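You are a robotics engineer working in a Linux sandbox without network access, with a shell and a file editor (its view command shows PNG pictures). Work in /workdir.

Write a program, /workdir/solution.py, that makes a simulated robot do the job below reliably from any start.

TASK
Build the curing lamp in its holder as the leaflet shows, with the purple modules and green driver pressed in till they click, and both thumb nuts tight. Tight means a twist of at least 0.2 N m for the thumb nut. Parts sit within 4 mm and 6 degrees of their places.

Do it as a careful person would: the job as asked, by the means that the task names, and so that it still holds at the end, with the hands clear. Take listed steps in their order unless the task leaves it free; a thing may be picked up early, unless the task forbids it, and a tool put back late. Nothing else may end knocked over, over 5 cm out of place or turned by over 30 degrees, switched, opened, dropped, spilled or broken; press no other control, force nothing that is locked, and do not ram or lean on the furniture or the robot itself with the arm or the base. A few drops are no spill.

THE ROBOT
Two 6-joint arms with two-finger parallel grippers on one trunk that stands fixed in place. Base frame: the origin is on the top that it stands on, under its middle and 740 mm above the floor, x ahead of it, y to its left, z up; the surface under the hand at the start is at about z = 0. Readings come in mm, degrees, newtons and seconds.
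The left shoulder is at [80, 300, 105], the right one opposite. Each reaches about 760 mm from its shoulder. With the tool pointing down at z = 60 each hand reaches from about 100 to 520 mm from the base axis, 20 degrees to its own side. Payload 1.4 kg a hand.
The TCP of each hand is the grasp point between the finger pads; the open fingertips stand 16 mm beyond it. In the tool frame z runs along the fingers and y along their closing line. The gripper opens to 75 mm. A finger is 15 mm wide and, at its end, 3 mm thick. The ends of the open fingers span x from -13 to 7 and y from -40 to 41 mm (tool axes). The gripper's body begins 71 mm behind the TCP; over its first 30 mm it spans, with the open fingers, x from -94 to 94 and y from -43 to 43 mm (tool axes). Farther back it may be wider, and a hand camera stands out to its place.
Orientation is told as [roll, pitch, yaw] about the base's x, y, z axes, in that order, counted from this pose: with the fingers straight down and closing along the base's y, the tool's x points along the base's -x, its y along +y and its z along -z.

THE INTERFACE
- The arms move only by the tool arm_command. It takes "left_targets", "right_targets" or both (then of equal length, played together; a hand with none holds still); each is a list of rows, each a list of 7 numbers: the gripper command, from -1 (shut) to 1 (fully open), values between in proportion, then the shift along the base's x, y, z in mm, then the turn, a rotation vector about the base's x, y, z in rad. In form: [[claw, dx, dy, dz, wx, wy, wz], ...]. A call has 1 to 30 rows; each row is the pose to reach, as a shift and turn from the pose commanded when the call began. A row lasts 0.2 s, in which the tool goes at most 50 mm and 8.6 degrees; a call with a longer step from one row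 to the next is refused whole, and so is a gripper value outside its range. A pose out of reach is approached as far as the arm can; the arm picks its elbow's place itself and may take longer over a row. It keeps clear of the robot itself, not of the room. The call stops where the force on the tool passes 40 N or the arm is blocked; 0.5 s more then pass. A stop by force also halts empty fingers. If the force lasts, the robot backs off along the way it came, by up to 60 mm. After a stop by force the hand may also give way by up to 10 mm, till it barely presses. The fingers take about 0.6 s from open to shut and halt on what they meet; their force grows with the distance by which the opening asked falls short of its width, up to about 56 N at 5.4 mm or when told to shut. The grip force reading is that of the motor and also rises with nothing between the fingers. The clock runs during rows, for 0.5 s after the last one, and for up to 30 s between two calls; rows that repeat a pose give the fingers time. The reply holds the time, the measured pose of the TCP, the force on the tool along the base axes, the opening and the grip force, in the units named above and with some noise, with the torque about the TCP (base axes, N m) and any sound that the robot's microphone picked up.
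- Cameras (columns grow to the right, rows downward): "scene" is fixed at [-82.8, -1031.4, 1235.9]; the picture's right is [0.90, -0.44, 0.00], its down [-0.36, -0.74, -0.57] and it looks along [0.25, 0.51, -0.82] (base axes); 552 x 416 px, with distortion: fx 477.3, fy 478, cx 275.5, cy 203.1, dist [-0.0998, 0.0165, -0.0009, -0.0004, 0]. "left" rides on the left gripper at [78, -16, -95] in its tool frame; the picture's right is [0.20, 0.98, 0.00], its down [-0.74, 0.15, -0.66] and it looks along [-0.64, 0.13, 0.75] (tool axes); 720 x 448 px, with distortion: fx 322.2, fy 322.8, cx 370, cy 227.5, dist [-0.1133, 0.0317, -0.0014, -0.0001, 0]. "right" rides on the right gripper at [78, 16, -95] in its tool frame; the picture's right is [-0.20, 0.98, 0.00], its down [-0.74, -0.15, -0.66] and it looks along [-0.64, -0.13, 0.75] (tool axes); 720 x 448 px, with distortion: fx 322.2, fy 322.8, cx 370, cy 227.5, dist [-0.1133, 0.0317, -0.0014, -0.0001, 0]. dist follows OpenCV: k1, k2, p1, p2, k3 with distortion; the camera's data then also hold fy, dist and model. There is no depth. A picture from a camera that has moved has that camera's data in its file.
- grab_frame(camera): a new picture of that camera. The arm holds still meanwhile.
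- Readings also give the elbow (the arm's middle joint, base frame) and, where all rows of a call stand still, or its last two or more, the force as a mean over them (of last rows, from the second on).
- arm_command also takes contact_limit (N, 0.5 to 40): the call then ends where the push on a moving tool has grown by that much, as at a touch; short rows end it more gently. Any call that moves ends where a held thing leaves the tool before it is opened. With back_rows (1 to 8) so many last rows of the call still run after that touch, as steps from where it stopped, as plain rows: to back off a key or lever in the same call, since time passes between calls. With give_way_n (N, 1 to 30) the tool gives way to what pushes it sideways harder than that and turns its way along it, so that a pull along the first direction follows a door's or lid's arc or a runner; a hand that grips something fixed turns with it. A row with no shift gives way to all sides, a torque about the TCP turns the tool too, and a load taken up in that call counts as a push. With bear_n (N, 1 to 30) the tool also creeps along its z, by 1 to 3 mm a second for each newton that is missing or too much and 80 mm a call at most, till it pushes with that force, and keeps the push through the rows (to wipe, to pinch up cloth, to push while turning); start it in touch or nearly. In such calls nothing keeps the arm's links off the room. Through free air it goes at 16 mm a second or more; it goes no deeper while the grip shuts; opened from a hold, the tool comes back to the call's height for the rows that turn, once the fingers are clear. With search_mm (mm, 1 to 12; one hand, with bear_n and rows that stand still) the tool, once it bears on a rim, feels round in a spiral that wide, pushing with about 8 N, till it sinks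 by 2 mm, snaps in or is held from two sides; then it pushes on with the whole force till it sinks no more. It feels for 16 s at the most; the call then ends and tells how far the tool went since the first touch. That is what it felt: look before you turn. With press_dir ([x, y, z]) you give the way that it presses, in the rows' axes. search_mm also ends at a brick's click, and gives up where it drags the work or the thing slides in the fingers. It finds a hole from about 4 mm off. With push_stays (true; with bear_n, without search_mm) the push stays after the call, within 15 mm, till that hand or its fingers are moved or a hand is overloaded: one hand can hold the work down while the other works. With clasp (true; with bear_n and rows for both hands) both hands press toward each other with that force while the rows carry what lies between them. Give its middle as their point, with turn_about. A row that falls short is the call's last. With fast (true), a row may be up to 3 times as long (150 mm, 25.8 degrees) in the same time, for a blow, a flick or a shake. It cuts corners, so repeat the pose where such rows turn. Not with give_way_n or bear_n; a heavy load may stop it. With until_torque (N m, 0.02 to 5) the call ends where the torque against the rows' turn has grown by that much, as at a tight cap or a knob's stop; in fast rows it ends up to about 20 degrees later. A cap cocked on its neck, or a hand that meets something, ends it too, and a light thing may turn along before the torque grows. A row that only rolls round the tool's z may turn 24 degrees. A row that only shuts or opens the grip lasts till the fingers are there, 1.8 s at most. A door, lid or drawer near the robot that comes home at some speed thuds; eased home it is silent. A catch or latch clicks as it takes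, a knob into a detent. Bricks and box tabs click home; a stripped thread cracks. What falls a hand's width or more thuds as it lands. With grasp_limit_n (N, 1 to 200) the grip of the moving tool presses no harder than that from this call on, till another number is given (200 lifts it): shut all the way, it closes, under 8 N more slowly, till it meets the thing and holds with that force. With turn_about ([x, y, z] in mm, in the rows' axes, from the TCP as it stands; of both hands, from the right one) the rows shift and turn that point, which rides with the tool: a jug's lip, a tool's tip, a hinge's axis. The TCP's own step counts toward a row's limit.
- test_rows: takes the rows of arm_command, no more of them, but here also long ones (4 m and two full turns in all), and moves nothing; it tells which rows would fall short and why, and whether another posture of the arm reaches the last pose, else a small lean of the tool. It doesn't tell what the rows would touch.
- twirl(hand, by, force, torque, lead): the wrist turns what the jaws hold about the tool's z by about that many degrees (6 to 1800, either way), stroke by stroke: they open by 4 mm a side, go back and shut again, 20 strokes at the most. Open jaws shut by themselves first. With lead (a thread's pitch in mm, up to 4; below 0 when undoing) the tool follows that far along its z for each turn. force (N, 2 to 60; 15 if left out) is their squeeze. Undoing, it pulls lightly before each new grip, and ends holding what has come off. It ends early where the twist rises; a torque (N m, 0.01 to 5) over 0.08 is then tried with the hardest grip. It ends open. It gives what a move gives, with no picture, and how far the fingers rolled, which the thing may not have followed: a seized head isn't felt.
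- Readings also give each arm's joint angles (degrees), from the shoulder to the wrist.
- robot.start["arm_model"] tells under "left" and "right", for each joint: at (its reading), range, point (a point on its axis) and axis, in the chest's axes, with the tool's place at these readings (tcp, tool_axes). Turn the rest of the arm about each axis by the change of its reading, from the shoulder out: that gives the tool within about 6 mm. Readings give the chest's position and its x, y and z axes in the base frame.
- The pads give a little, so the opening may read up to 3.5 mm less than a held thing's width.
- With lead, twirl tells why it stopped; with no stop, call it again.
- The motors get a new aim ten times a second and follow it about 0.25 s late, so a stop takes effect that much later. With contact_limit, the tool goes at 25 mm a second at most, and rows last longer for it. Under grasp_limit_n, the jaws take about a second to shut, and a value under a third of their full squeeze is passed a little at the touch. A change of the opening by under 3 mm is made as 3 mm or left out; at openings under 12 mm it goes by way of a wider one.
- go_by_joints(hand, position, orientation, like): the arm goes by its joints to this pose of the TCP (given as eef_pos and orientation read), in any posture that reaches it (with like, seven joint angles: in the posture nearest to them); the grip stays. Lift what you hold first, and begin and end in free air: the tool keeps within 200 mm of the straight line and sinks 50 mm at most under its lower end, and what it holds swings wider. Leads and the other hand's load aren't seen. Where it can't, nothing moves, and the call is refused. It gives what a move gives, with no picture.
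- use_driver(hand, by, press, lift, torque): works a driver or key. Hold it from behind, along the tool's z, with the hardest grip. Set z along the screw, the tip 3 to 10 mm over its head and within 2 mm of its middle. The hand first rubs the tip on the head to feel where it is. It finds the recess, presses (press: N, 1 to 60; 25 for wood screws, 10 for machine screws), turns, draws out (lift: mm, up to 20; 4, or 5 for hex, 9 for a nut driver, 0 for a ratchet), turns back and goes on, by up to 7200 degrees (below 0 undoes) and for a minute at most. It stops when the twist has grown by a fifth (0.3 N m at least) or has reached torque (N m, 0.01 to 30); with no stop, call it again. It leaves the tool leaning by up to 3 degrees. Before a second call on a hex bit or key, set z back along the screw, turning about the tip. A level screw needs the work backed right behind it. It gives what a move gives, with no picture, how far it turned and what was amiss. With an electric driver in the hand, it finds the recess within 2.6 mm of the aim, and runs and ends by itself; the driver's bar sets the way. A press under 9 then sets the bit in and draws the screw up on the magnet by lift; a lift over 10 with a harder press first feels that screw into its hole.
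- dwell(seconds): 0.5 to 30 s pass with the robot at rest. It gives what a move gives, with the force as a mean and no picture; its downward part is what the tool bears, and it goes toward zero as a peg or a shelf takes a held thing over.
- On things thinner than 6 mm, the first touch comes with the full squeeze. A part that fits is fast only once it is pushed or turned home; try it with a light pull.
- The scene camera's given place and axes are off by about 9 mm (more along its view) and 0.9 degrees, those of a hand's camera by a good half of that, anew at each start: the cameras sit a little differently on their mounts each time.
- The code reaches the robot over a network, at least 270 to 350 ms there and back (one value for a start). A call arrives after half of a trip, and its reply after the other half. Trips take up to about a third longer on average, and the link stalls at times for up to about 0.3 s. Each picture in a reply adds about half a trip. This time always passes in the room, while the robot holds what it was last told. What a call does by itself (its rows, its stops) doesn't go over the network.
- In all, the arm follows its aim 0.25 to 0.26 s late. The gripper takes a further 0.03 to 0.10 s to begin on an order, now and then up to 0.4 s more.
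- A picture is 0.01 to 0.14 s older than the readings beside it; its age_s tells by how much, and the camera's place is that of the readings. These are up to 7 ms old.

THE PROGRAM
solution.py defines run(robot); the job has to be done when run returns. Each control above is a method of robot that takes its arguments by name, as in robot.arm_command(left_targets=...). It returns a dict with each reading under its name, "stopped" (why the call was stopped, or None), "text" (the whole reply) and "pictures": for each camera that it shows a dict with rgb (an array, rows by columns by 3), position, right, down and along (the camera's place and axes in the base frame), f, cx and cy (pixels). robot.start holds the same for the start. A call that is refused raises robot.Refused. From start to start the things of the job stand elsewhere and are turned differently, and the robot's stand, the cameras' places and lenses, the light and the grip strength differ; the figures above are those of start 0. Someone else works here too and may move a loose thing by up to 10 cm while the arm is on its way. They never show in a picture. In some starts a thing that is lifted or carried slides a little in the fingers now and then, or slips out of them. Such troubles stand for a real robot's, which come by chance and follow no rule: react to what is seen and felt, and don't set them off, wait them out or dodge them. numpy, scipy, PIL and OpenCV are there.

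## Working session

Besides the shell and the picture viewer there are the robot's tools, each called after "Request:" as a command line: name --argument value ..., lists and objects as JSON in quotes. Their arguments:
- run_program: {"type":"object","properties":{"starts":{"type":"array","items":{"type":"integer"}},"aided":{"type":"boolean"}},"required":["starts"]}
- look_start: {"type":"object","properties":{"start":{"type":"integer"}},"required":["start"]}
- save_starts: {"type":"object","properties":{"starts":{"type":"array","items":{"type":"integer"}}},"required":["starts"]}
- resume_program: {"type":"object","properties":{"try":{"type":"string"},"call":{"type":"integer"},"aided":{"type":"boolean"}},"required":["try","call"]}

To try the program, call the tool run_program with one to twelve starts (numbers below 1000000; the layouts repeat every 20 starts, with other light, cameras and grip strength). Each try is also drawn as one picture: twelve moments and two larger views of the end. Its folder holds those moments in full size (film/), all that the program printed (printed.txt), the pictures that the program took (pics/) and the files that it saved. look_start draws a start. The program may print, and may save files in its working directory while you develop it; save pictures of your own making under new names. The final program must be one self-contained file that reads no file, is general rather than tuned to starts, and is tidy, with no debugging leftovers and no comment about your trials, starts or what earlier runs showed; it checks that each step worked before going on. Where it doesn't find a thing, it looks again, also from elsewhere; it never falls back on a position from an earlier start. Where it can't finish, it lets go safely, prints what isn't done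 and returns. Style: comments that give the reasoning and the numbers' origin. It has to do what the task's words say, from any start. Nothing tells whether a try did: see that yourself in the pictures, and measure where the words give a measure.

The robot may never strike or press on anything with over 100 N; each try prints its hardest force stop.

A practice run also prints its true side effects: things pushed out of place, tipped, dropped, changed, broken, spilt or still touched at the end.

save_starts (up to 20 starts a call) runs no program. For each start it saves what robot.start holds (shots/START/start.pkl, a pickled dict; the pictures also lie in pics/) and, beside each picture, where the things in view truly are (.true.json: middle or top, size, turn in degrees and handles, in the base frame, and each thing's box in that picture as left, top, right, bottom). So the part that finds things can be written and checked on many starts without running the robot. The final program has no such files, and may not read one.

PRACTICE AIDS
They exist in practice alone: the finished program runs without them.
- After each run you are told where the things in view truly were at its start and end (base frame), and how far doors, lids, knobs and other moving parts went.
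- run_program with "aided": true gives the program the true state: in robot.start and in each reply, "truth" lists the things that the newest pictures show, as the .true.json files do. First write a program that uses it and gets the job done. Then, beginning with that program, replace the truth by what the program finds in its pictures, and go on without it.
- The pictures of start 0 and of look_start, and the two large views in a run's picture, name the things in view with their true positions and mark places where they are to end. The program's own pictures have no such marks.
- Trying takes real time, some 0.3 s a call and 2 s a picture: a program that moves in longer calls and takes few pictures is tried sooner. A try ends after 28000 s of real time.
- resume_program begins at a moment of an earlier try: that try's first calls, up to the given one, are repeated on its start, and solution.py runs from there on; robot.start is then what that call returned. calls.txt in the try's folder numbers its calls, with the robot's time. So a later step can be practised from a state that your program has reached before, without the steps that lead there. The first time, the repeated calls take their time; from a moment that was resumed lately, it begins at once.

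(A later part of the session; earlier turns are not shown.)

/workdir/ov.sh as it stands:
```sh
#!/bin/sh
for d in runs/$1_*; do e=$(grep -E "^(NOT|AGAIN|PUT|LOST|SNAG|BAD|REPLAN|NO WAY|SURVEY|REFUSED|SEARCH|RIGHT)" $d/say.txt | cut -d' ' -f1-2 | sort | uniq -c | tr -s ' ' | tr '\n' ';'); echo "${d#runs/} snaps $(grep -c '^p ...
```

Request:
run_program --starts '[210,211,212,213,214,215,216,217,218,219,224,225]' --aided true

```text
start 210: the program ran to its end; ended at 1021 s after 427 calls; force stops 0; side effects: none; picture: runs/043_start210/film.png
truly, at the start (base frame, mm): reflector middle [238.0, 72.0, 18.0], turned -81.0 degrees; reflector middle [248.0, 3.0, 18.0], turned -81.0 degrees; reflector middle [259.0, -66.0, 18.0], turned -81.0 degrees; lamp housing middle [321.0, 14.0, 32.0], turned -81.0 degrees; rod lens middle [308.0, -663.0, 22.0], turned 14.0 degrees; glare hood middle [377.0, -646.0, 16.0], turned -76.0 degrees; light module middle [171.0, 62.0, 11.0], turned -81.0 degrees; light module middle [182.0, -7.0, 11.0], turned -81.0 degrees; light module middle [192.0, -76.0, 11.0], turned -81.0 degrees; thumb nut middle [241.0, -684.0, 12.0], turned -76.0 degrees; thumb nut middle [257.0, -752.0, 12.0], turned -76.0 degrees; driver block middle [227.0, -605.0, 22.0], turned -76.0 degrees; finned lamp base middle [310.0, -300.0, 60.0], turned -90.0 degrees; leaflet middle [586.0, -238.0, 133.0], turned -93.0 degrees; kitting tray middle [256.0, 4.0, 7.0], turned -81.0 degrees; kitting tray middle [312.0, -661.0, 7.0], turned -76.0 degrees
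truly, at the end (base frame, mm): reflector middle [311.0, -313.0, 65.0], turned -172.0 degrees; reflector middle [311.0, -274.0, 65.0], turned -157.0 degrees; reflector middle [311.0, -234.0, 65.0], turned -143.0 degrees; lamp housing middle [311.0, -275.0, 74.0], turned -90.0 degrees; rod lens middle [312.0, -274.0, 92.0], turned -177.0 degrees; glare hood middle [311.0, -275.0, 95.0], turned 90.0 degrees; light module middle [310.0, -314.0, 53.0], turned -143.0 degrees; light module middle [311.0, -274.0, 53.0], turned -127.0 degrees; light module middle [311.0, -234.0, 53.0], turned -127.0 degrees; thumb nut middle [310.0, -352.0, 115.0], turned -119.0 degrees; thumb nut middle [311.0, -196.0, 115.0], turned -154.0 degrees; driver block middle [310.0, -399.0, 64.0], turned 90.0 degrees; lens cradle middle [307.0, -663.0, 12.0], turned -76.0 degrees; kitting tray middle [312.0, -661.0, 7.0], turned -76.0 degrees; finned lamp base middle [310.0, -299.0, 60.0], turned -90.0 degrees
Done: 4 clicks heard, nuts tightened to 0.38 0.43 N m
left 0 call 425 t 1012.4 cpu 237

start 211: the program ran to its end; ended at 1122 s after 479 calls; force stops 0; side effects: none; picture: runs/043_start211/film.png
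truly, at the start (base frame, mm): reflector middle [242.0, 71.0, 18.0], turned -65.0 degrees; reflector middle [272.0, 8.0, 18.0], turned -65.0 degrees; reflector middle [302.0, -55.0, 18.0], turned -65.0 degrees; lamp housing middle [339.0, 39.0, 32.0], turned -65.0 degrees; rod lens middle [368.0, -641.0, 22.0], turned 1.0 degrees; glare hood middle [439.0, -640.0, 16.0], turned -89.0 degrees; light module middle [181.0, 42.0, 11.0], turned -65.0 degrees; light module middle [211.0, -21.0, 11.0], turned -65.0 degrees; light module middle [241.0, -84.0, 11.0], turned -65.0 degrees; thumb nut middle [298.0, -648.0, 12.0], turned -89.0 degrees; thumb nut middle [300.0, -718.0, 12.0], turned -89.0 degrees; driver block middle [302.0, -567.0, 22.0], turned -89.0 degrees; finned lamp base middle [310.0, -300.0, 60.0], turned -90.0 degrees; leaflet middle [646.0, -242.0, 133.0], turned -93.0 degrees; kitting tray middle [279.0, 11.0, 7.0], turned -65.0 degrees; lens cradle middle [368.0, -641.0, 12.0], turned -89.0 degrees
truly, at the end (base frame, mm): reflector middle [311.0, -274.0, 65.0], turned -156.0 degrees; reflector middle [311.0, -314.0, 65.0], turned -126.0 degrees; lamp housing middle [312.0, -274.0, 74.0], turned -90.0 degrees; glare hood middle [311.0, -274.0, 95.0], turned 90.0 degrees; light module middle [311.0, -314.0, 53.0], turned -126.0 degrees; light module middle [311.0, -274.0, 53.0], turned -96.0 degrees; light module middle [311.0, -234.0, 53.0], turned -81.0 degrees; lens cradle middle [368.0, -641.0, 12.0], turned -89.0 degrees; finned lamp base middle [311.0, -299.0, 60.0], turned -90.0 degrees; kitting tray middle [373.0, -641.0, 7.0], turned -89.0 degrees
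Done: 4 clicks heard, nuts tightened to 0.41 0.48 N m
left 0 call 477 t 1113.1 cpu 235

start 212: the program ran to its end; ended at 1126 s after 467 calls; force stops 0; side effects: none; picture: runs/043_start212/film.png
truly, at the start (base frame, mm): reflector middle [323.0, 307.0, 18.0], turned -114.0 degrees; reflector middle [294.0, 243.0, 18.0], turned -114.0 degrees; reflector middle [266.0, 179.0, 18.0], turned -114.0 degrees; lamp housing middle [362.0, 213.0, 32.0], turned -114.0 degrees; rod lens middle [365.0, -449.0, 22.0], turned -2.0 degrees; glare hood middle [436.0, -452.0, 16.0], turned -92.0 degrees; light module middle [261.0, 334.0, 11.0], turned -114.0 degrees; light module middle [233.0, 270.0, 11.0], turned -114.0 degrees; light module middle [205.0, 205.0, 11.0], turned -114.0 degrees; thumb nut middle [295.0, -451.0, 12.0], turned -92.0 degrees; thumb nut middle [292.0, -521.0, 12.0], turned -92.0 degrees; driver block middle [303.0, -371.0, 22.0], turned -92.0 degrees; kitting tray middle [302.0, 240.0, 7.0], turned -114.0 degrees; lens cradle middle [365.0, -449.0, 12.0], turned -92.0 degrees; kitting tray middle [370.0, -449.0, 7.0], turned -92.0 degrees; finned lamp base middle [310.0, -100.0, 60.0], turned -90.0 degrees
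truly, at the end (base frame, mm): lamp housing middle [311.0, -75.0, 74.0], turned 90.0 degrees; rod lens middle [311.0, -74.0, 92.0], turned 0.0 degrees; glare hood middle [311.0, -75.0, 95.0], turned -90.0 degrees; thumb nut middle [311.0, 4.0, 115.0], turned -135.0 degrees; thumb nut middle [311.0, -152.0, 115.0], turned -123.0 degrees; driver block middle [311.0, -199.0, 64.0], turned -90.0 degrees; lens cradle middle [364.0, -449.0, 12.0], turned -92.0 degrees; kitting tray middle [370.0, -449.0, 7.0], turned -92.0 degrees; kitting tray middle [302.0, 240.0, 7.0], turned -114.0 degrees
Done: 4 clicks heard, nuts tightened to 0.4 0.42 N m
left 0 call 466 t 1120.9 cpu 276

start 213: the program ran to its end; ended at 1264 s after 523 calls; force stops 0; side effects: none; picture: runs/043_start213/film.png
truly, at the start (base frame, mm): reflector middle [306.0, 169.0, 18.0], turned -101.0 degrees; reflector middle [294.0, 100.0, 18.0], turned -101.0 degrees; reflector middle [281.0, 31.0, 18.0], turned -101.0 degrees; lamp housing middle [366.0, 86.0, 32.0], turned -101.0 degrees; rod lens middle [192.0, -613.0, 22.0], turned -18.0 degrees; glare hood middle [259.0, -635.0, 16.0], turned -108.0 degrees; light module middle [241.0, 181.0, 11.0], turned -101.0 degrees; light module middle [228.0, 112.0, 11.0], turned -101.0 degrees; light module middle [215.0, 43.0, 11.0], turned -101.0 degrees; thumb nut middle [123.0, -597.0, 12.0], turned -108.0 degrees; thumb nut middle [102.0, -663.0, 12.0], turned -108.0 degrees; driver block middle [153.0, -522.0, 22.0], turned -108.0 degrees; finned lamp base middle [260.0, -250.0, 60.0], turned -90.0 degrees; leaflet middle [591.0, -268.0, 133.0], turned -85.0 degrees; kitting tray middle [301.0, 98.0, 7.0], turned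 -101.0 degrees; lens cradle middle [192.0, -613.0, 12.0], turned -108.0 degrees
truly, at the end (base frame, mm): reflector middle [261.0, -185.0, 65.0], turned -71.0 degrees; reflector middle [261.0, -224.0, 65.0], turned -160.0 degrees; reflector middle [262.0, -264.0, 65.0], turned -131.0 degrees; lamp housing middle [262.0, -225.0, 74.0], turned -90.0 degrees; rod lens middle [262.0, -224.0, 92.0], turned 0.0 degrees; glare hood middle [262.0, -225.0, 95.0], turned 90.0 degrees; light module middle [261.0, -184.0, 53.0], turned 34.0 degrees; light module middle [261.0, -264.0, 53.0], turned -116.0 degrees; light module middle [261.0, -224.0, 53.0], turned -130.0 degrees; thumb nut middle [261.0, -146.0, 115.0], turned -80.0 degrees; thumb nut middle [261.0, -302.0, 115.0], turned -106.0 degrees; driver block middle [261.0, -349.0, 64.0], turned 90.0 degrees; lens cradle middle [191.0, -613.0, 12.0], turned -108.0 degrees; kitting tray middle [196.0, -615.0, 7.0], turned -108.0 degrees; finned lamp base middle [261.0, -249.0, 60.0], turned -90.0 degrees
Done: 4 clicks heard, nuts tightened to 0.4 0.42 N m
left 0 call 521 t 1254.1 cpu 281

start 214: the program ran to its end; ended at 1057 s after 444 calls; force stops 0; side effects: none; picture: runs/043_start214/film.png
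truly, at the start (base frame, mm): reflector middle [220.0, 76.0, 18.0], turned -65.0 degrees; reflector middle [250.0, 12.0, 18.0], turned -65.0 degrees; lamp housing middle [317.0, 43.0, 32.0], turned -65.0 degrees; rod lens middle [332.0, -631.0, 22.0], turned 4.0 degrees; glare hood middle [403.0, -626.0, 16.0], turned -86.0 degrees; light module middle [160.0, 48.0, 11.0], turned -65.0 degrees; light module middle [189.0, -16.0, 11.0], turned -65.0 degrees; light module middle [218.0, -79.0, 11.0], turned -65.0 degrees; thumb nut middle [263.0, -641.0, 12.0], turned -86.0 degrees; thumb nut middle [267.0, -710.0, 12.0], turned -86.0 degrees; driver block middle [263.0, -560.0, 22.0], turned -86.0 degrees; finned lamp base middle [310.0, -300.0, 60.0], turned -90.0 degrees; leaflet middle [596.0, -251.0, 133.0], turned -87.0 degrees; kitting tray middle [257.0, 16.0, 7.0], turned -65.0 degrees; lens cradle middle [332.0, -631.0, 12.0], turned -86.0 degrees; kitting tray middle [337.0, -631.0, 7.0], turned -86.0 degrees
truly, at the end (base frame, mm): reflector middle [311.0, -274.0, 65.0], turned -156.0 degrees; reflector middle [311.0, -314.0, 65.0], turned -126.0 degrees; reflector middle [311.0, -234.0, 65.0], turned -141.0 degrees; lamp housing middle [312.0, -275.0, 74.0], turned -90.0 degrees; rod lens middle [311.0, -276.0, 92.0], turned 0.0 degrees; glare hood middle [311.0, -275.0, 95.0], turned 90.0 degrees; light module middle [311.0, -314.0, 53.0], turned -126.0 degrees; light module middle [311.0, -274.0, 53.0], turned -96.0 degrees; light module middle [311.0, -234.0, 53.0], turned -81.0 degrees; thumb nut middle [311.0, -352.0, 115.0], turned -127.0 degrees; thumb nut middle [311.0, -196.0, 115.0], turned -115.0 degrees; driver block middle [311.0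, -399.0, 64.0], turned -90.0 degrees; lens cradle middle [332.0, -631.0, 12.0], turned -86.0 degrees; kitting tray middle [337.0, -631.0, 7.0], turned -86.0 degrees; finned lamp base middle [311.0, -299.0, 60.0], turned -90.0 degrees
Done: 4 clicks heard, nuts tightened to 0.39 0.36 N m
left 0 call 442 t 1048.2 cpu 254

start 215: the program ran to its end; ended at 1047 s after 443 calls; force stops 0; side effects: none; picture: runs/043_start215/film.png
truly, at the start (base frame, mm): reflector middle [236.0, 122.0, 18.0], turned -104.0 degrees; reflector middle [219.0, 54.0, 18.0], turned -104.0 degrees; reflector middle [202.0, -13.0, 18.0], turned -104.0 degrees; lamp housing middle [291.0, 37.0, 32.0], turned -104.0 degrees; rod lens middle [313.0, -638.0, 22.0], turned -7.0 degrees; glare hood middle [383.0, -647.0, 16.0], turned -97.0 degrees; light module middle [171.0, 139.0, 11.0], turned -104.0 degrees; light module middle [154.0, 71.0, 11.0], turned -104.0 degrees; light module middle [137.0, 3.0, 11.0], turned -104.0 degrees; thumb nut middle [243.0, -635.0, 12.0], turned -97.0 degrees; thumb nut middle [234.0, -704.0, 12.0], turned -97.0 degrees; driver block middle [258.0, -556.0, 22.0], turned -97.0 degrees; finned lamp base middle [310.0, -300.0, 60.0], turned -90.0 degrees; leaflet middle [601.0, -212.0, 133.0], turned -98.0 degrees; kitting tray middle [227.0, 53.0, 7.0], turned -104.0 degrees; lens cradle middle [313.0, -638.0, 12.0], turned -97.0 degrees
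truly, at the end (base frame, mm): reflector middle [311.0, -235.0, 65.0], turned 167.0 degrees; reflector middle [310.0, -314.0, 65.0], turned 166.0 degrees; reflector middle [311.0, -274.0, 65.0], turned -178.0 degrees; lamp housing middle [311.0, -276.0, 74.0], turned -90.0 degrees; rod lens middle [311.0, -274.0, 92.0], turned -176.0 degrees; glare hood middle [311.0, -276.0, 95.0], turned 90.0 degrees; light module middle [311.0, -235.0, 53.0], turned -177.0 degrees; light module middle [311.0, -315.0, 53.0], turned -178.0 degrees; light module middle [311.0, -275.0, 53.0], turned -148.0 degrees; thumb nut middle [311.0, -353.0, 115.0], turned -155.0 degrees; thumb nut middle [311.0, -197.0, 115.0], turned -114.0 degrees; driver block middle [310.0, -400.0, 64.0], turned -90.0 degrees; lens cradle middle [313.0, -638.0, 12.0], turned -97.0 degrees; kitting tray middle [318.0, -639.0, 7.0], turned -97.0 degrees; finned lamp base middle [311.0, -300.0, 60.0], turned -90.0 degrees
Done: 4 clicks heard, nuts tightened to 0.38 0.44 N m
left 0 call 441 t 1037.6 cpu 236

start 216: the program ran to its end; ended at 1022 s after 430 calls; force stops 0; side effects: none; picture: runs/043_start216/film.png
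truly, at the start (base frame, mm): reflector middle [293.0, 119.0, 18.0], turned -113.0 degrees; reflector middle [265.0, 54.0, 18.0], turned -113.0 degrees; reflector middle [238.0, -10.0, 18.0], turned -113.0 degrees; lamp housing middle [333.0, 25.0, 32.0], turned -113.0 degrees; rod lens middle [333.0, -662.0, 22.0], turned -7.0 degrees; glare hood middle [403.0, -671.0, 16.0], turned -97.0 degrees; light module middle [231.0, 145.0, 11.0], turned -113.0 degrees; light module middle [203.0, 81.0, 11.0], turned -113.0 degrees; light module middle [176.0, 16.0, 11.0], turned -113.0 degrees; thumb nut middle [262.0, -659.0, 12.0], turned -97.0 degrees; driver block middle [277.0, -580.0, 22.0], turned -97.0 degrees; finned lamp base middle [310.0, -300.0, 60.0], turned -90.0 degrees; leaflet middle [586.0, -245.0, 133.0], turned -81.0 degrees; kitting tray middle [272.0, 51.0, 7.0], turned -113.0 degrees; lens cradle middle [333.0, -662.0, 12.0], turned -97.0 degrees; kitting tray middle [338.0, -663.0, 7.0], turned -97.0 degrees
truly, at the end (base frame, mm): reflector middle [312.0, -234.0, 65.0], turned 170.0 degrees; reflector middle [311.0, -313.0, 65.0], turned -160.0 degrees; reflector middle [312.0, -274.0, 65.0], turned -160.0 degrees; lamp housing middle [311.0, -275.0, 74.0], turned -90.0 degrees; rod lens middle [311.0, -276.0, 92.0], turned 0.0 degrees; glare hood middle [312.0, -274.0, 95.0], turned 90.0 degrees; light module middle [311.0, -234.0, 53.0], turned 170.0 degrees; light module middle [311.0, -314.0, 53.0], turned -174.0 degrees; light module middle [311.0, -274.0, 53.0], turned -144.0 degrees; thumb nut middle [311.0, -352.0, 115.0], turned -143.0 degrees; thumb nut middle [311.0, -196.0, 115.0], turned -97.0 degrees; driver block middle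 [311.0, -399.0, 64.0], turned -90.0 degrees; lens cradle middle [333.0, -662.0, 12.0], turned -97.0 degrees; kitting tray middle [338.0, -663.0, 7.0], turned -97.0 degrees; finned lamp base middle [311.0, -299.0, 60.0], turned -90.0 degrees
Done: 4 clicks heard, nuts tightened to 0.46 0.36 N m
left 0 call 428 t 1013.4 cpu 232

start 217: the program ran to its end; ended at 1023 s after 439 calls; force stops 0; side effects: none; picture: runs/043_start217/film.png
truly, at the start (base frame, mm): reflector middle [269.0, 137.0, 18.0], turned -88.0 degrees; reflector middle [271.0, 67.0, 18.0], turned -88.0 degrees; reflector middle [274.0, -3.0, 18.0], turned -88.0 degrees; lamp housing middle [345.0, 69.0, 32.0], turned -88.0 degrees; rod lens middle [314.0, -663.0, 22.0], turned -5.0 degrees; glare hood middle [385.0, -669.0, 16.0], turned -95.0 degrees; light module middle [202.0, 134.0, 11.0], turned -88.0 degrees; light module middle [204.0, 64.0, 11.0], turned -88.0 degrees; light module middle [207.0, -5.0, 11.0], turned -88.0 degrees; thumb nut middle [244.0, -662.0, 12.0], turned -95.0 degrees; thumb nut middle [238.0, -731.0, 12.0], turned -95.0 degrees; finned lamp base middle [310.0, -300.0, 60.0], turned -90.0 degrees; leaflet middle [575.0, -274.0, 133.0], turned -103.0 degrees; kitting tray middle [279.0, 67.0, 7.0], turned -88.0 degrees; kitting tray middle [319.0, -663.0, 7.0], turned -95.0 degrees
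truly, at the end (base frame, mm): reflector middle [311.0, -233.0, 65.0], turned -179.0 degrees; reflector middle [311.0, -314.0, 65.0], turned -134.0 degrees; reflector middle [311.0, -273.0, 65.0], turned -163.0 degrees; lamp housing middle [312.0, -275.0, 74.0], turned -90.0 degrees; rod lens middle [312.0, -274.0, 92.0], turned -180.0 degrees; glare hood middle [312.0, -275.0, 96.0], turned 90.0 degrees; light module middle [311.0, -234.0, 53.0], turned -149.0 degrees; light module middle [311.0, -274.0, 53.0], turned -134.0 degrees; light module middle [311.0, -314.0, 53.0], turned -132.0 degrees; thumb nut middle [311.0, -352.0, 116.0], turned -20.0 degrees; thumb nut middle [311.0, -196.0, 116.0], turned 5.0 degrees; driver block middle [311.0, -399.0, 64.0], turned -90.0 degrees; lens cradle middle [312.0, -662.0, 12.0], turned -95.0 degrees; kitting tray middle [319.0, -663.0, 7.0], turned -95.0 degrees; finned lamp base middle [311.0, -299.0, 60.0], turned -90.0 degrees
Done: 4 clicks heard, nuts tightened to 0.45 0.52 N m
left 0 call 437 t 1014.2 cpu 233

start 218: the program ran to its end; ended at 1153 s after 487 calls; force stops 0; side effects: none; picture: runs/043_start218/film.png
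truly, at the start (base frame, mm): reflector middle [300.0, 447.0, 18.0], turned -100.0 degrees; reflector middle [288.0, 378.0, 18.0], turned -100.0 degrees; reflector middle [276.0, 309.0, 18.0], turned -100.0 degrees; lamp housing middle [361.0, 366.0, 32.0], turned -100.0 degrees; rod lens middle [318.0, -268.0, 22.0], turned 11.0 degrees; glare hood middle [387.0, -255.0, 16.0], turned -79.0 degrees; light module middle [234.0, 458.0, 11.0], turned -100.0 degrees; light module middle [222.0, 389.0, 11.0], turned -100.0 degrees; light module middle [210.0, 320.0, 11.0], turned -100.0 degrees; thumb nut middle [250.0, -286.0, 12.0], turned -79.0 degrees; thumb nut middle [263.0, -355.0, 12.0], turned -79.0 degrees; driver block middle [240.0, -206.0, 22.0], turned -79.0 degrees; lens cradle middle [318.0, -268.0, 12.0], turned -79.0 degrees; kitting tray middle [323.0, -267.0, 7.0], turned -79.0 degrees; kitting tray middle [296.0, 377.0, 7.0], turned -100.0 degrees; finned lamp base middle [310.0, 50.0, 60.0], turned -90.0 degrees
truly, at the end (base frame, mm): lamp housing middle [310.0, 76.0, 74.0], turned 90.0 degrees; rod lens middle [310.0, 77.0, 92.0], turned 0.0 degrees; glare hood middle [310.0, 77.0, 95.0], turned -90.0 degrees; thumb nut middle [310.0, 154.0, 115.0], turned 169.0 degrees; thumb nut middle [310.0, -2.0, 115.0], turned -150.0 degrees; driver block middle [310.0, -49.0, 64.0], turned -90.0 degrees; kitting tray middle [296.0, 377.0, 7.0], turned -100.0 degrees; lens cradle middle [317.0, -268.0, 12.0], turned -79.0 degrees; kitting tray middle [323.0, -267.0, 7.0], turned -79.0 degrees
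Done: 4 clicks heard, nuts tightened to 0.39 0.38 N m
left 0 call 486 t 1148.9 cpu 271

start 219: the program ran to its end; ended at 1316 s after 510 calls; force stops 0; side effects: none; picture: runs/043_start219/film.png
truly, at the start (base frame, mm): reflector middle [270.0, 130.0, 18.0], turned -74.0 degrees; reflector middle [290.0, 63.0, 18.0], turned -74.0 degrees; reflector middle [309.0, -4.0, 18.0], turned -74.0 degrees; lamp housing middle [361.0, 84.0, 32.0], turned -74.0 degrees; rod lens middle [238.0, -635.0, 22.0], turned -30.0 degrees; glare hood middle [299.0, -671.0, 16.0], turned -120.0 degrees; light module middle [205.0, 111.0, 11.0], turned -74.0 degrees; light module middle [225.0, 44.0, 11.0], turned -74.0 degrees; light module middle [245.0, -23.0, 11.0], turned -74.0 degrees; thumb nut middle [175.0, -605.0, 12.0], turned -120.0 degrees; thumb nut middle [140.0, -666.0, 12.0], turned -120.0 degrees; finned lamp base middle [310.0, -300.0, 60.0], turned -90.0 degrees; leaflet middle [604.0, -292.0, 133.0], turned -98.0 degrees; kitting tray middle [297.0, 65.0, 7.0], turned -74.0 degrees; lens cradle middle [238.0, -635.0, 12.0], turned -120.0 degrees; kitting tray middle [242.0, -638.0, 7.0], turned -120.0 degrees
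truly, at the end (base frame, mm): lamp housing middle [311.0, -275.0, 74.0], turned -90.0 degrees; rod lens middle [312.0, -277.0, 92.0], turned -180.0 degrees; glare hood middle [311.0, -275.0, 95.0], turned 90.0 degrees; thumb nut middle [311.0, -196.0, 115.0], turned -131.0 degrees; thumb nut middle [311.0, -352.0, 115.0], turned -147.0 degrees; driver block middle [311.0, -399.0, 64.0], turned 90.0 degrees; lens cradle middle [238.0, -635.0, 12.0], turned -120.0 degrees; kitting tray middle [242.0, -638.0, 7.0], turned -120.0 degrees; finned lamp base middle [311.0, -299.0, 60.0], turned -90.0 degrees
Done: 4 clicks heard, nuts tightened to 0.38 0.36 N m
left 0 call 508 t 1307.0 cpu 481

start 224: the program ran to its end; ended at 1096 s after 469 calls; force stops 0; side effects: none; picture: runs/043_start224/film.png
truly, at the start (base frame, mm): reflector middle [315.0, 379.0, 18.0], turned -103.0 degrees; reflector middle [299.0, 311.0, 18.0], turned -103.0 degrees; reflector middle [282.0, 243.0, 18.0], turned -103.0 degrees; lamp housing middle [371.0, 294.0, 32.0], turned -103.0 degrees; rod lens middle [308.0, -360.0, 22.0], turned 3.0 degrees; glare hood middle [379.0, -356.0, 16.0], turned -87.0 degrees; light module middle [250.0, 395.0, 11.0], turned -103.0 degrees; light module middle [234.0, 327.0, 11.0], turned -103.0 degrees; light module middle [217.0, 259.0, 11.0], turned -103.0 degrees; thumb nut middle [239.0, -368.0, 12.0], turned -87.0 degrees; thumb nut middle [242.0, -438.0, 12.0], turned -87.0 degrees; driver block middle [240.0, -288.0, 22.0], turned -87.0 degrees; kitting tray middle [306.0, 309.0, 7.0], turned -103.0 degrees; lens cradle middle [308.0, -360.0, 12.0], turned -87.0 degrees; kitting tray middle [313.0, -360.0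, 7.0], turned -87.0 degrees; leaflet middle [629.0, -113.0, 133.0], turned -75.0 degrees
truly, at the end (base frame, mm): lamp housing middle [310.0, 25.0, 74.0], turned 90.0 degrees; rod lens middle [310.0, 25.0, 92.0], turned 0.0 degrees; glare hood middle [312.0, 25.0, 95.0], turned -90.0 degrees; thumb nut middle [311.0, 104.0, 115.0], turned -150.0 degrees; thumb nut middle [311.0, -52.0, 115.0], turned -145.0 degrees; driver block middle [311.0, -99.0, 64.0], turned -90.0 degrees; lens cradle middle [307.0, -360.0, 12.0], turned -87.0 degrees; kitting tray middle [313.0, -360.0, 7.0], turned -87.0 degrees; kitting tray middle [306.0, 309.0, 7.0], turned -103.0 degrees
Done: 4 clicks heard, nuts tightened to 0.38 0.37 N m
left 0 call 468 t 1092.1 cpu 251

start 225: the program ran to its end; ended at 1081 s after 448 calls; force stops 0; side effects: none; picture: runs/043_start225/film.png
truly, at the start (base frame, mm): reflector middle [349.0, 441.0, 18.0], turned -93.0 degrees; reflector middle [346.0, 371.0, 18.0], turned -93.0 degrees; reflector middle [343.0, 302.0, 18.0], turned -93.0 degrees; lamp housing middle [420.0, 368.0, 32.0], turned -93.0 degrees; rod lens middle [287.0, -325.0, 22.0], turned -18.0 degrees; glare hood middle [354.0, -347.0, 16.0], turned -108.0 degrees; light module middle [282.0, 445.0, 11.0], turned -93.0 degrees; light module middle [279.0, 375.0, 11.0], turned -93.0 degrees; light module middle [276.0, 305.0, 11.0], turned -93.0 degrees; thumb nut middle [218.0, -308.0, 12.0], turned -108.0 degrees; thumb nut middle [197.0, -375.0, 12.0], turned -108.0 degrees; driver block middle [248.0, -234.0, 22.0], turned -108.0 degrees; kitting tray middle [354.0, 371.0, 7.0], turned -93.0 degrees; lens cradle middle [287.0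, -325.0, 12.0], turned -108.0 degrees; kitting tray middle [291.0, -326.0, 7.0], turned -108.0 degrees; leaflet middle [600.0, -140.0, 133.0], turned -78.0 degrees
truly, at the end (base frame, mm): lamp housing middle [311.0, 25.0, 74.0], turned 90.0 degrees; rod lens middle [312.0, 26.0, 92.0], turned -4.0 degrees; glare hood middle [311.0, 26.0, 95.0], turned -90.0 degrees; thumb nut middle [311.0, 104.0, 115.0], turned 145.0 degrees; thumb nut middle [310.0, -52.0, 115.0], turned -164.0 degrees; driver block middle [310.0, -99.0, 64.0], turned -90.0 degrees; lens cradle middle [286.0, -325.0, 12.0], turned -108.0 degrees; kitting tray middle [291.0, -326.0, 7.0], turned -108.0 degrees; kitting tray middle [354.0, 371.0, 7.0], turned -93.0 degrees
Done: 4 clicks heard, nuts tightened to 0.37 0.38 N m
left 0 call 447 t 1077.3 cpu 243
```

```bash
cd /workdir; ./ov.sh 043
```

```text
043_start210 snaps 4 tight 0.38 0.43 | 1 SURVEY driver;
043_start211 snaps 4 tight 0.41 0.48 | 1 NOT SEATED; 2 SEARCH 9; 1 SURVEY rod;
043_start212 snaps 4 tight 0.4 0.42 | 2 SEARCH 9; 1 SURVEY rod;
043_start213 snaps 4 tight 0.4 0.42 | 3 AGAIN call; 1 NOT THERE; 1 PUT BACK; 1 SURVEY driver; 1 SURVEY rod;
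043_start214 snaps 4 tight 0.39 0.36 | 1 SEARCH 9; 1 SURVEY housing;
043_start215 snaps 4 tight 0.38 0.44 | 1 SEARCH 9; 1 SURVEY rod;
043_start216 snaps 4 tight 0.46 0.36 | 1 SURVEY rod;
043_start217 snaps 4 tight 0.45 0.52 | 1 SEARCH 9; 1 SURVEY rod;
043_start218 snaps 4 tight 0.39 0.38 | 2 SEARCH 9; 1 SURVEY reflector;
043_start219 snaps 4 tight 0.38 0.36 | 1 SEARCH 9; 1 SURVEY driver; 1 SURVEY housing; 1 SURVEY rod;
043_start224 snaps 4 tight 0.38 0.37 | 1 NO WAY; 1 NOT THERE; 1 SURVEY hood;
043_start225 snaps 4 tight 0.37 0.38 | 1 SEARCH 9;
043_start211/say.txt:NOT SEATED
043_start213/say.txt:PUT BACK
```

```bash
cd /workdir && ls && ./ov.sh 043 2>&1 | head -80
```

```text
__pycache__
a1.py
ba1.pkl
ba_base.py
base.txt
bun.py
cal1.py
cal2.pkl
cal2.py
cal2_cams.pkl
cal3.py
cal4.py
chk.py
crop.py
det.pkl
dev.py
e.py
ed.py
edge0.py
final_a.py
finds.pkl
fing.pkl
fing.py
fing2.py
gold.pkl
kcal0.py
kin0.py
lag.pkl
lag1.py
layouts.json
mk.py
mk.sh
mkx.sh
mont.py
ov.sh
pf.py
pics
pv.py
runs
shapes_dev.py
shots
show.py
solution.py
src
src_v1
src_v2
st.sh
start0
t1.py
t10.py
t11.py
t12.py
t13.py
t14.py
t15.py
t16.py
t17.py
t18.py
t19.py
t2.py
t20.py
t21.py
t22.py
t23.py
t24.py
t25.py
t3.py
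t30.py
t31.npz
t31.py
t32.py
t33.py
t4.py
t40.py
t41.py
t42.py
t43.py
t5.py
t6.py
t7.py
t8.py
t9.py
t_link.py
v
vis0.py
043_start210 snaps 4 tight 0.38 0.43 | 1 SURVEY driver;
043_start211 snaps 4 tight 0.41 0.48 | 1 NOT SEATED; 2 SEARCH 9; 1 SURVEY rod;
043_start212 snaps 4 tight 0.4 0.42 | 2 SEARCH 9; 1 SURVEY rod;
043_start213 snaps 4 tight 0.4 0.42 | 3 AGAIN call; 1 NOT THERE; 1 PUT BACK; 1 SURVEY driver; 1 SURVEY rod;
043_start214 snaps 4 tight 0.39 0.36 | 1 SEARCH 9; 1 SURVEY housing;
043_start215 snaps 4 tight 0.38 0.44 | 1 SEARCH 9; 1 SURVEY rod;
043_start216 snaps 4 tight 0.46 0.36 | 1 SURVEY rod;
043_start217 snaps 4 tight 0.45 0.52 | 1 SEARCH 9; 1 SURVEY rod;
043_start218 snaps 4 tight 0.39 0.38 | 2 SEARCH 9; 1 SURVEY reflector;
043_start219 snaps 4 tight 0.38 0.36 | 1 SEARCH 9; 1 SURVEY driver; 1 SURVEY housing; 1 SURVEY rod;
043_start224 snaps 4 tight 0.38 0.37 | 1 NO WAY; 1 NOT THERE; 1 SURVEY hood;
043_start225 snaps 4 tight 0.37 0.38 | 1 SEARCH 9;
043_start211/say.txt:NOT SEATED
043_start213/say.txt:PUT BACK
```

```bash
cd /workdir && wc -l runs/043_start213/say.txt && grep -n -B14 -A6 "AGAIN" runs/043_start213/say.txt | cut -c1-220 | head -120
```

```text
307 runs/043_start213/say.txt
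57-grip 22.6 50.0
58-in hand 1.0 53 [ 0.4 -0.  -0.  -0.   0.2 -0. ] tip 4.4
59-lamp 0.97 236 [ 1.1  0.4  0.1 -0.1 -0.   0. ]
60-aligned [-0.3  0.1 27.1]
61-in hand 1.0 53 [ 0.4 -0.   0.  -0.   0.2 -0. ] tip 4.4
62-lamp 0.96 205 [-0.8  0.4 -0.1 -0.  -0.   0.2]
63-aligned [ 0.6 -0.3  6.5]
64-sink -1 [-0.3  0.2  0.2] [0.  0.9 5.2]
65-press 12 False [-0.8  0.6 -0.6] [-0.1 -0.1 -0. ] [-0.5 -0.9 10.9]
66-press 16 False [-1.   0.7 -0.8] [-0.2 -0.1 -0. ] [-0.3  2.  15.4]
67-press 19 False [-1.1  0.8 -1.1] [-0.3 -0.1 -0.1] [ 1.2  0.1 17.7]
68-press 22 False [-1.3  0.9 -1.1] [-0.5 -0.  -0.1] [ 1.6 -0.9 20.2]
69-press 26 False [-1.5  0.7 -1.6] [-0.8  0.1 -0.1] [ 0.   0.5 23.2]
70-pull 2.68 6.68 [-0.5  0.5 -2. ]
71:AGAIN call 117 t 314.0 cpu 173
72-in hand 1.0 53 [ 0.4 -0.  -0.   0.   0.2 -0. ] tip 4.4
73-lamp 0.96 232 [ 0.2 -0.2  0.  -0.   0.  -0.1]
74-aligned [ 0.7  1.2 26.8]
75-in hand 0.98 52 [ 0.4 -0.   0.   0.   0.1 -0. ] tip 4.4
76-lamp 0.95 201 [-0.4  0.2  0.1 -0.  -0.   0.1]
77-aligned [0.6 0.4 7.4]
78-sink -1 [-0.2  0.3  0.1] [1.3 0.3 6.4]
79-press 12 False [-0.7  0.7 -0.6] [-0.2 -0.1  0. ] [-0.4 -1.1  9.6]
80-press 16 False [-0.8  0.7 -0.9] [-0.2 -0.1 -0. ] [ 1.8  0.8 14.9]
81-press 19 False [-1.   0.8 -1.1] [-0.3 -0.1 -0. ] [ 0.8  1.8 17.2]
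82-press 22 False [-1.   1.  -1.3] [-0.4 -0.1 -0.1] [ 0.9 -0.3 20. ]
83-press 26 False [-1.8  0.6 -2.5] [-0.6 -0.  -0.1] [ 1.6  0.  23.6]
84-pull 2.29 6.71 [-0.8  0.1 -2. ]
85:AGAIN call 132 t 341.5 cpu 173
86-in hand 1.0 53 [ 0.4 -0.  -0.   0.   0.2 -0. ] tip 4.4
87-lamp 0.96 232 [ 0.2 -0.5 -0.2 -0.  -0.  -0. ]
88-aligned [ 0.7  1.5 28.4]
89-in hand 1.0 53 [ 0.4 -0.  -0.   0.   0.2 -0. ] tip 4.4
90-lamp 0.95 203 [-0.   0.3  0.2 -0.  -0.   0.1]
91-aligned [-1.  -0.4  5.1]
92-sink -1 [0.4 0.3 0.2] [0.7 0.3 4.8]
93-press 12 False [-0.1  0.7 -0.6] [-0.2 -0.1 -0.1] [-0.7  0.2 10.6]
94-press 16 False [-0.1  0.8 -0.9] [-0.2 -0.1 -0.1] [ 0.5  0.7 14.2]
95-press 19 False [-0.3  0.8 -1. ] [-0.3 -0.1 -0.1] [ 1.8  1.9 19.4]
96-press 22 False [-0.4  1.  -1.4] [-0.4 -0.1 -0.1] [ 0.1 -0.3 20.9]
97-press 26 False [-0.9  0.8 -2. ] [-0.6 -0.  -0.2] [ 0.5  0.  23.8]
98-pull 2.68 6.74 [-0.3 -0.4 -1.8]
99:AGAIN call 146 t 366.1 cpu 174
100-PUT BACK
101-sink 3 [ 2.3 -1.4 -0.6] [2.8 2.7 2.7]
102-sink -1 [ 1.8 -0.1 -1. ] [2.2 2.4 2.3]
103-== light module right lean 0 cost 17.8 [234.2 181.1   6.6] merit 0.1 known 7 call 157 t 394.0 cpu 180
104-refit 20 1.0 75 1.0 [-2.4 -0.2  0.   0.1  0.1 -0. ] 6.6
105-refit 6 1.0 75 1.0 [-0.   0.1  0.6  0.   0.2 -0. ] 7.3
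```

```bash
cd /workdir && grep -n -B25 -A25 "NOT SEATED" runs/043_start211/say.txt | cut -c1-220 | head -80; ls runs/043_start211
```

```text
151-lamp 0.97 28 [-0.5 -0.4 -0.4 -0.  -0.   0.1]
152-seated 0.96 163 [-0.2  0.4  0.3 -0.2  0.1 -0.2] ('TRUE', [311.0, -274.0, 74.0], -90.0, 0, 46.0)
153-SURVEY rod lens call 231 t 551.4 cpu 205
154-== rod lens right lean 6 cost 13.2 [ 353.4 -649.3   13.5] merit -0.41 known 3 call 233 t 558.1 cpu 208
155-refit 20 0.88 143 0.79 [-0.9 -0.8  0.6  0.3 -0.  -0.3] 14.1
156-refit 6 0.89 126 0.79 [-0.9 -2.2 -0.5  0.4 -0.   0.2] 13.6
157-refit 3 0.93 148 0.57 [ 1.3  3.9  0.1 -0.8  0.  -0.5] 13.6
158-at grasp [ 0.7  0.7  0.1  0.2 -0.2 -0. ]
159-grip 18.9 52.1
160-in hand 0.93 88 [ 0.5 -0.1  0.5 -0.   0.3 -0.1] tip 5.8
161-lamp 0.56 89 [ 5.1 -1.5 -0.5  0.   0.1 -0.3]
162-aligned [ 85.2 -60.8  35.2]
163-in hand 0.96 88 [ 2.5  0.1 -0.9  0.   0.6 -0. ] tip 4.7
164-lamp 0.47 38 [-0.5  0.   0.   0.  -0.   0. ]
165-aligned [ 0.3 -2.8 22.8]
166-hook in 1 [-2.  -3.3 18. ]
167-hook at wall [-2.8  0.6 17.9] [-2.7 -1.9 -3.1]
168-hook level [-2.9  4.9 12.9] [0.7 1.7 0.9]
169-sink 6.9 [-4.3  1.1  5.5] [-0.4  0.8 -0.1]
170-sink -1 [-1.5  1.   1. ] [-0.3  1.5  2.5]
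171-centre -0.96 [-1.5  0.7  1.7]
172-centre -1.68 [-1.5  0.7  1.7]
173-centre -2.4 [-1.3  0.1  2. ]
174-lamp 0.39 49 [0.7 0.9 0.9 0.  0.  0. ]
175-seated 0.32 42 [-0.4 -0.1 -0.  -0.  -0.  -0.4] ('TRUE', [312.0, -276.0, 92.0], -180.0, 90, 82.0)
176:NOT SEATED
177-== rod lens right lean 0 cost 14.5 [ 301.2 -280.6   83.2] merit 2.0 known 4 call 269 t 636.4 cpu 216
178-refit 20 0.91 124 0.81 [-0.2 -7.1  3.6 -0.2 -0.   0.1] 86.9
179-refit 6 0.93 125 0.88 [-0.2  2.4 -1.7  0.1 -0.   0.1] 85.2
180-refit 3 0.95 126 0.91 [ 0.1  0.6 -1.2  0.2  0.   0. ] 84.0
181-at grasp [-0.2  0.3  0.2 -0.1  0.1 -0.1]
182-grip 18.9 52.2
183-in hand 0.95 97 [-4.6 -0.1  2.5 -0.   0.4  0.2] tip 7.0
184-lamp 0.58 97 [ 0.  -0.4  0.3  0.1 -0.   0.5]
185-aligned [ 88.2 -53.6  36.7]
186-in hand 0.89 91 [-4.7  0.1  1.2  0.   1.5  0.3] tip 5.6
187-lamp 0.45 34 [ 0.5  0.  -0.   0.   0.   0. ]
188-aligned [ 0.2 -0.9 21.9]
189-hook in -1 [-2.8  3.4 18.9]
190-hook at wall [-3.   0.1 18.7] [1.6 2.9 1.6]
191-hook level [-3.6 -0.9 12.5] [0.2 0.8 0.4]
192-sink 6.5 [-4.3  0.9  3. ] [-0.2 -0.4 -0.4]
193-sink -1 [-1.2  0.   0.7] [-0.9  1.3  1.7]
194-lamp 0.85 108 [-4.1  0.6  0.8 -0.  -0.1  0.3]
195-seated 0.87 118 [ 0.2 -1.4  0.  -0.2  0.  -0.4] ('TRUE', [312.0, -277.0, 92.0], -180.0, 90, 82.0)
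196-== hood right lean 12 cost 15.3 [ 425.2 -648.4    6.5] merit -0.02 known 3 call 295 t 694.5 cpu 223
197-refit 20 0.9 286 0.81 [-0.7 -0.3 -0.1  0.5  0.3 -0. ] 6.4
198-refit 6 0.84 223 0.69 [-3.   0.7  0.7  0.6  0.5  0.1] 7.0
199-refit 3 0.96 258 0.93 [ 1.5  0.6 -0.2  0.5  0.6 -0.1] 6.9
200-at grasp [ 0.8  0.6 -1.6 -0.1 -0.1 -0.1]
201-grip 49.3 52.0
calls.txt
film
film.png
log.pkl
pics
printed.txt
s128.pkl
s150.pkl
s174.pkl
s197.pkl
s231.pkl
s24.pkl
s295.pkl
s334.pkl
s406.pkl
s50.pkl
s75.pkl
s99.pkl
say.txt
solution.py
```

```bash
cd /workdir && sed -n 40,58p runs/043_start213/say.txt | cut -c1-200; echo ...; sed -n 100,150p runs/043_start213/say.txt | cut -c1-200
```

```text
in hand 1.0 52 [-0.1 -0.  -0.5 -0.   0.1  0. ] tip 6.8
lamp 0.98 234 [ 0.2 -0.1  0.5 -0.1 -0.  -0. ]
aligned [-0.1  1.8 25.2]
in hand 1.0 52 [-0.2 -0.  -0.4 -0.   0.1  0. ] tip 6.8
lamp 0.98 239 [ 0.  -0.1 -0.3 -0.1  0.   0.1]
aligned [-0.3  0.3  6.7]
sink -1 [ 0.1 -0.2  0.6] [-1.  -0.6  5.6]
press 12 False [-0.1  0.1  0.2] [-0.2  0.   0. ] [-0.9 -0.5 10.6]
press 16 False [-0.3  0.3 -0.2] [-0.2 -0.1  0.1] [-0.9 -0.8 15.2]
press 19 True [-0.5  0.2 -1.3] [-0.2 -0.1  0.1] [ 0.4  0.2 16.5]
lamp 0.96 279 [-0.5 -0.5  0.4 -0.   0.  -0.2]
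seated 1.0 58 [-0.1 -0.   0.  -0.1  0.1 -0. ] ('TRUE', [260.0, -225.0, 53.0], -130.0, 0, 46.0)
== light module right lean 0 cost 18.2 [233.4 183.    6.1] merit 0.35 known 7 call 83 t 227.1 cpu 162
refit 20 1.0 76 1.0 [-0.1  0.1  1.   0.1  0.1  0. ] 7.1
refit 6 1.0 74 1.0 [-2.  -1.2 -0.1  0.   0.3 -0. ] 6.9
refit 3 0.97 73 0.9 [ 2.2  0.5  0.5  0.   0.3 -0. ] 7.4
at grasp [ 0.2 -0.5 -0.1 -0.1 -0.3 -0.3]
grip 22.6 50.0
in hand 1.0 53 [ 0.4 -0.  -0.  -0.   0.2 -0. ] tip 4.4
...
PUT BACK
sink 3 [ 2.3 -1.4 -0.6] [2.8 2.7 2.7]
sink -1 [ 1.8 -0.1 -1. ] [2.2 2.4 2.3]
== light module right lean 0 cost 17.8 [234.2 181.1   6.6] merit 0.1 known 7 call 157 t 394.0 cpu 180
refit 20 1.0 75 1.0 [-2.4 -0.2  0.   0.1  0.1 -0. ] 6.6
refit 6 1.0 75 1.0 [-0.   0.1  0.6  0.   0.2 -0. ] 7.3
refit 3 0.99 74 0.95 [ 1.3  0.3  0.7  0.1  0.3 -0. ] 8.0
at grasp [-0.   0.6  0.8 -0.   0.1 -0.1]
grip 22.3 50.5
in hand 1.0 55 [ 1.  -0.   0.5 -0.   0.2 -0. ] tip 7.3
lamp 0.96 231 [-0.1 -0.4 -0.2 -0.   0.  -0.2]
aligned [-0.1  1.9 25.3]
in hand 1.0 54 [ 0.9 -0.   0.6 -0.   0.2 -0. ] tip 7.3
lamp 0.97 212 [-0.   0.2  0.1 -0.  -0.   0.2]
aligned [ 0.2 -0.4  7. ]
sink -1 [-0.   0.3  0.4] [ 0.2 -0.7  6.4]
press 12 False [-0.4  0.7 -0.1] [-0.1 -0.1  0. ] [ 0.5  1.2 11.2]
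press 16 False [-0.6  0.8 -0.6] [-0.2 -0.1  0. ] [ 1.5  1.3 15.6]
press 19 True [-0.7  0.7 -1.6] [-0.4  0.1  0. ] [ 1.2  0.1 15.5]
lamp 0.93 221 [-0.4 -0.2  0.2  0.  -0.  -0.1]
seated 1.0 58 [-0.  -0.1  0.  -0.1  0.  -0. ] ('TRUE', [260.0, -185.0, 53.0], 34.0, 0, 46.0)
SURVEY driver call 185 t 468.6 cpu 193
== driver right lean 0 cost 11.4 [ 142.6 -523.8    4.6] merit 0.21 known 9 call 187 t 475.4 cpu 199
refit 20 1.0 206 1.0 [ 0.4 -1.5  0.5  0.4  0.1  0.2] 5.1
refit 6 1.0 206 1.0 [-0.   0.1  0.1  0.4  0.2 -0.1] 5.2
refit 3 1.0 206 1.0 [ 0.1 -0.1  0.   0.4  0.2 -0. ] 5.2
at grasp [ 0.8 -0.  -0.3  0.2 -0.1 -0.1]
grip 43.2 49.7
in hand 0.99 189 [ 0.4  0.2  0.1  0.1 -0.4  0. ] tip 16.4
lamp 0.88 306 [ 0.7 -1.6 -0.5 -0.  -0.  -0. ]
aligned [ 0.2  0.1 26.7]
in hand 0.98 186 [ 0.4  0.2  0.2  0.1 -0.3  0. ] tip 16.5
lamp 0.8 210 [-0.2  0.4  0.1 -0.  -0.  -0. ]
aligned [0.4 0.4 6.6]
sink -1 [-0.2  0.6  0.1] [ 0.5 -0.1  5.5]
press 12 False [-1.2  1.2 -0.6] [-0.2 -0.2 -0. ] [ 0.5  0.4 10.7]
press 16 False [-1.4  1.2 -0.8] [-0.3 -0.2  0. ] [ 0.  -0.5 14.1]
press 19 True [-2.   1.2 -1.9] [-0.7 -0.2  0. ] [-0.1  0.7 15.6]
lamp 0.82 337 [-0.   0.2  0.6  0.   0.   0. ]
seated 1.0 189 [-0.3 -0.2 -0.1 -0.1  0.5 -0.2] ('TRUE', [260.0, -350.0, 64.0], 90.0, 0, 46.0)
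== reflector right lean 0 cost 9.6 [273.1  31.7   5.7] merit 0.06 known 8 call 213 t 541.4 cpu 213
refit 20 0.8 116 0.76 [-0.6 -0.3  0.1 -0.1  0.   0. ] 5.9
refit 6 0.91 132 0.9 [ 0.2  0.4 -0.4 -0.2 -0.1  0. ] 5.5
refit 3 0.87 126 0.8 [ 0.4  0.3 -0.1 -0.2 -0.2 -0. ] 5.4
at grasp [-0.   0.6 -0.6  0.1 -0.   0.2]
grip 31.6 22.2
in hand 0.94 108 [ 0.3  0.1 -0.1  0.1 -0.3  0. ] tip 14.2
lamp 0.97 228 [ 1.4  1.2  0.3  0.1 -0.  -0.1]
aligned [ 0.2  0.6 30.9]
in hand 0.9 107 [ 0.3  0.1 -0.1  0.1 -0.2  0. ] tip 14.2
lamp 0.91 225 [-1.3  0.1 -1.  -0.  -0.   0.2]
```

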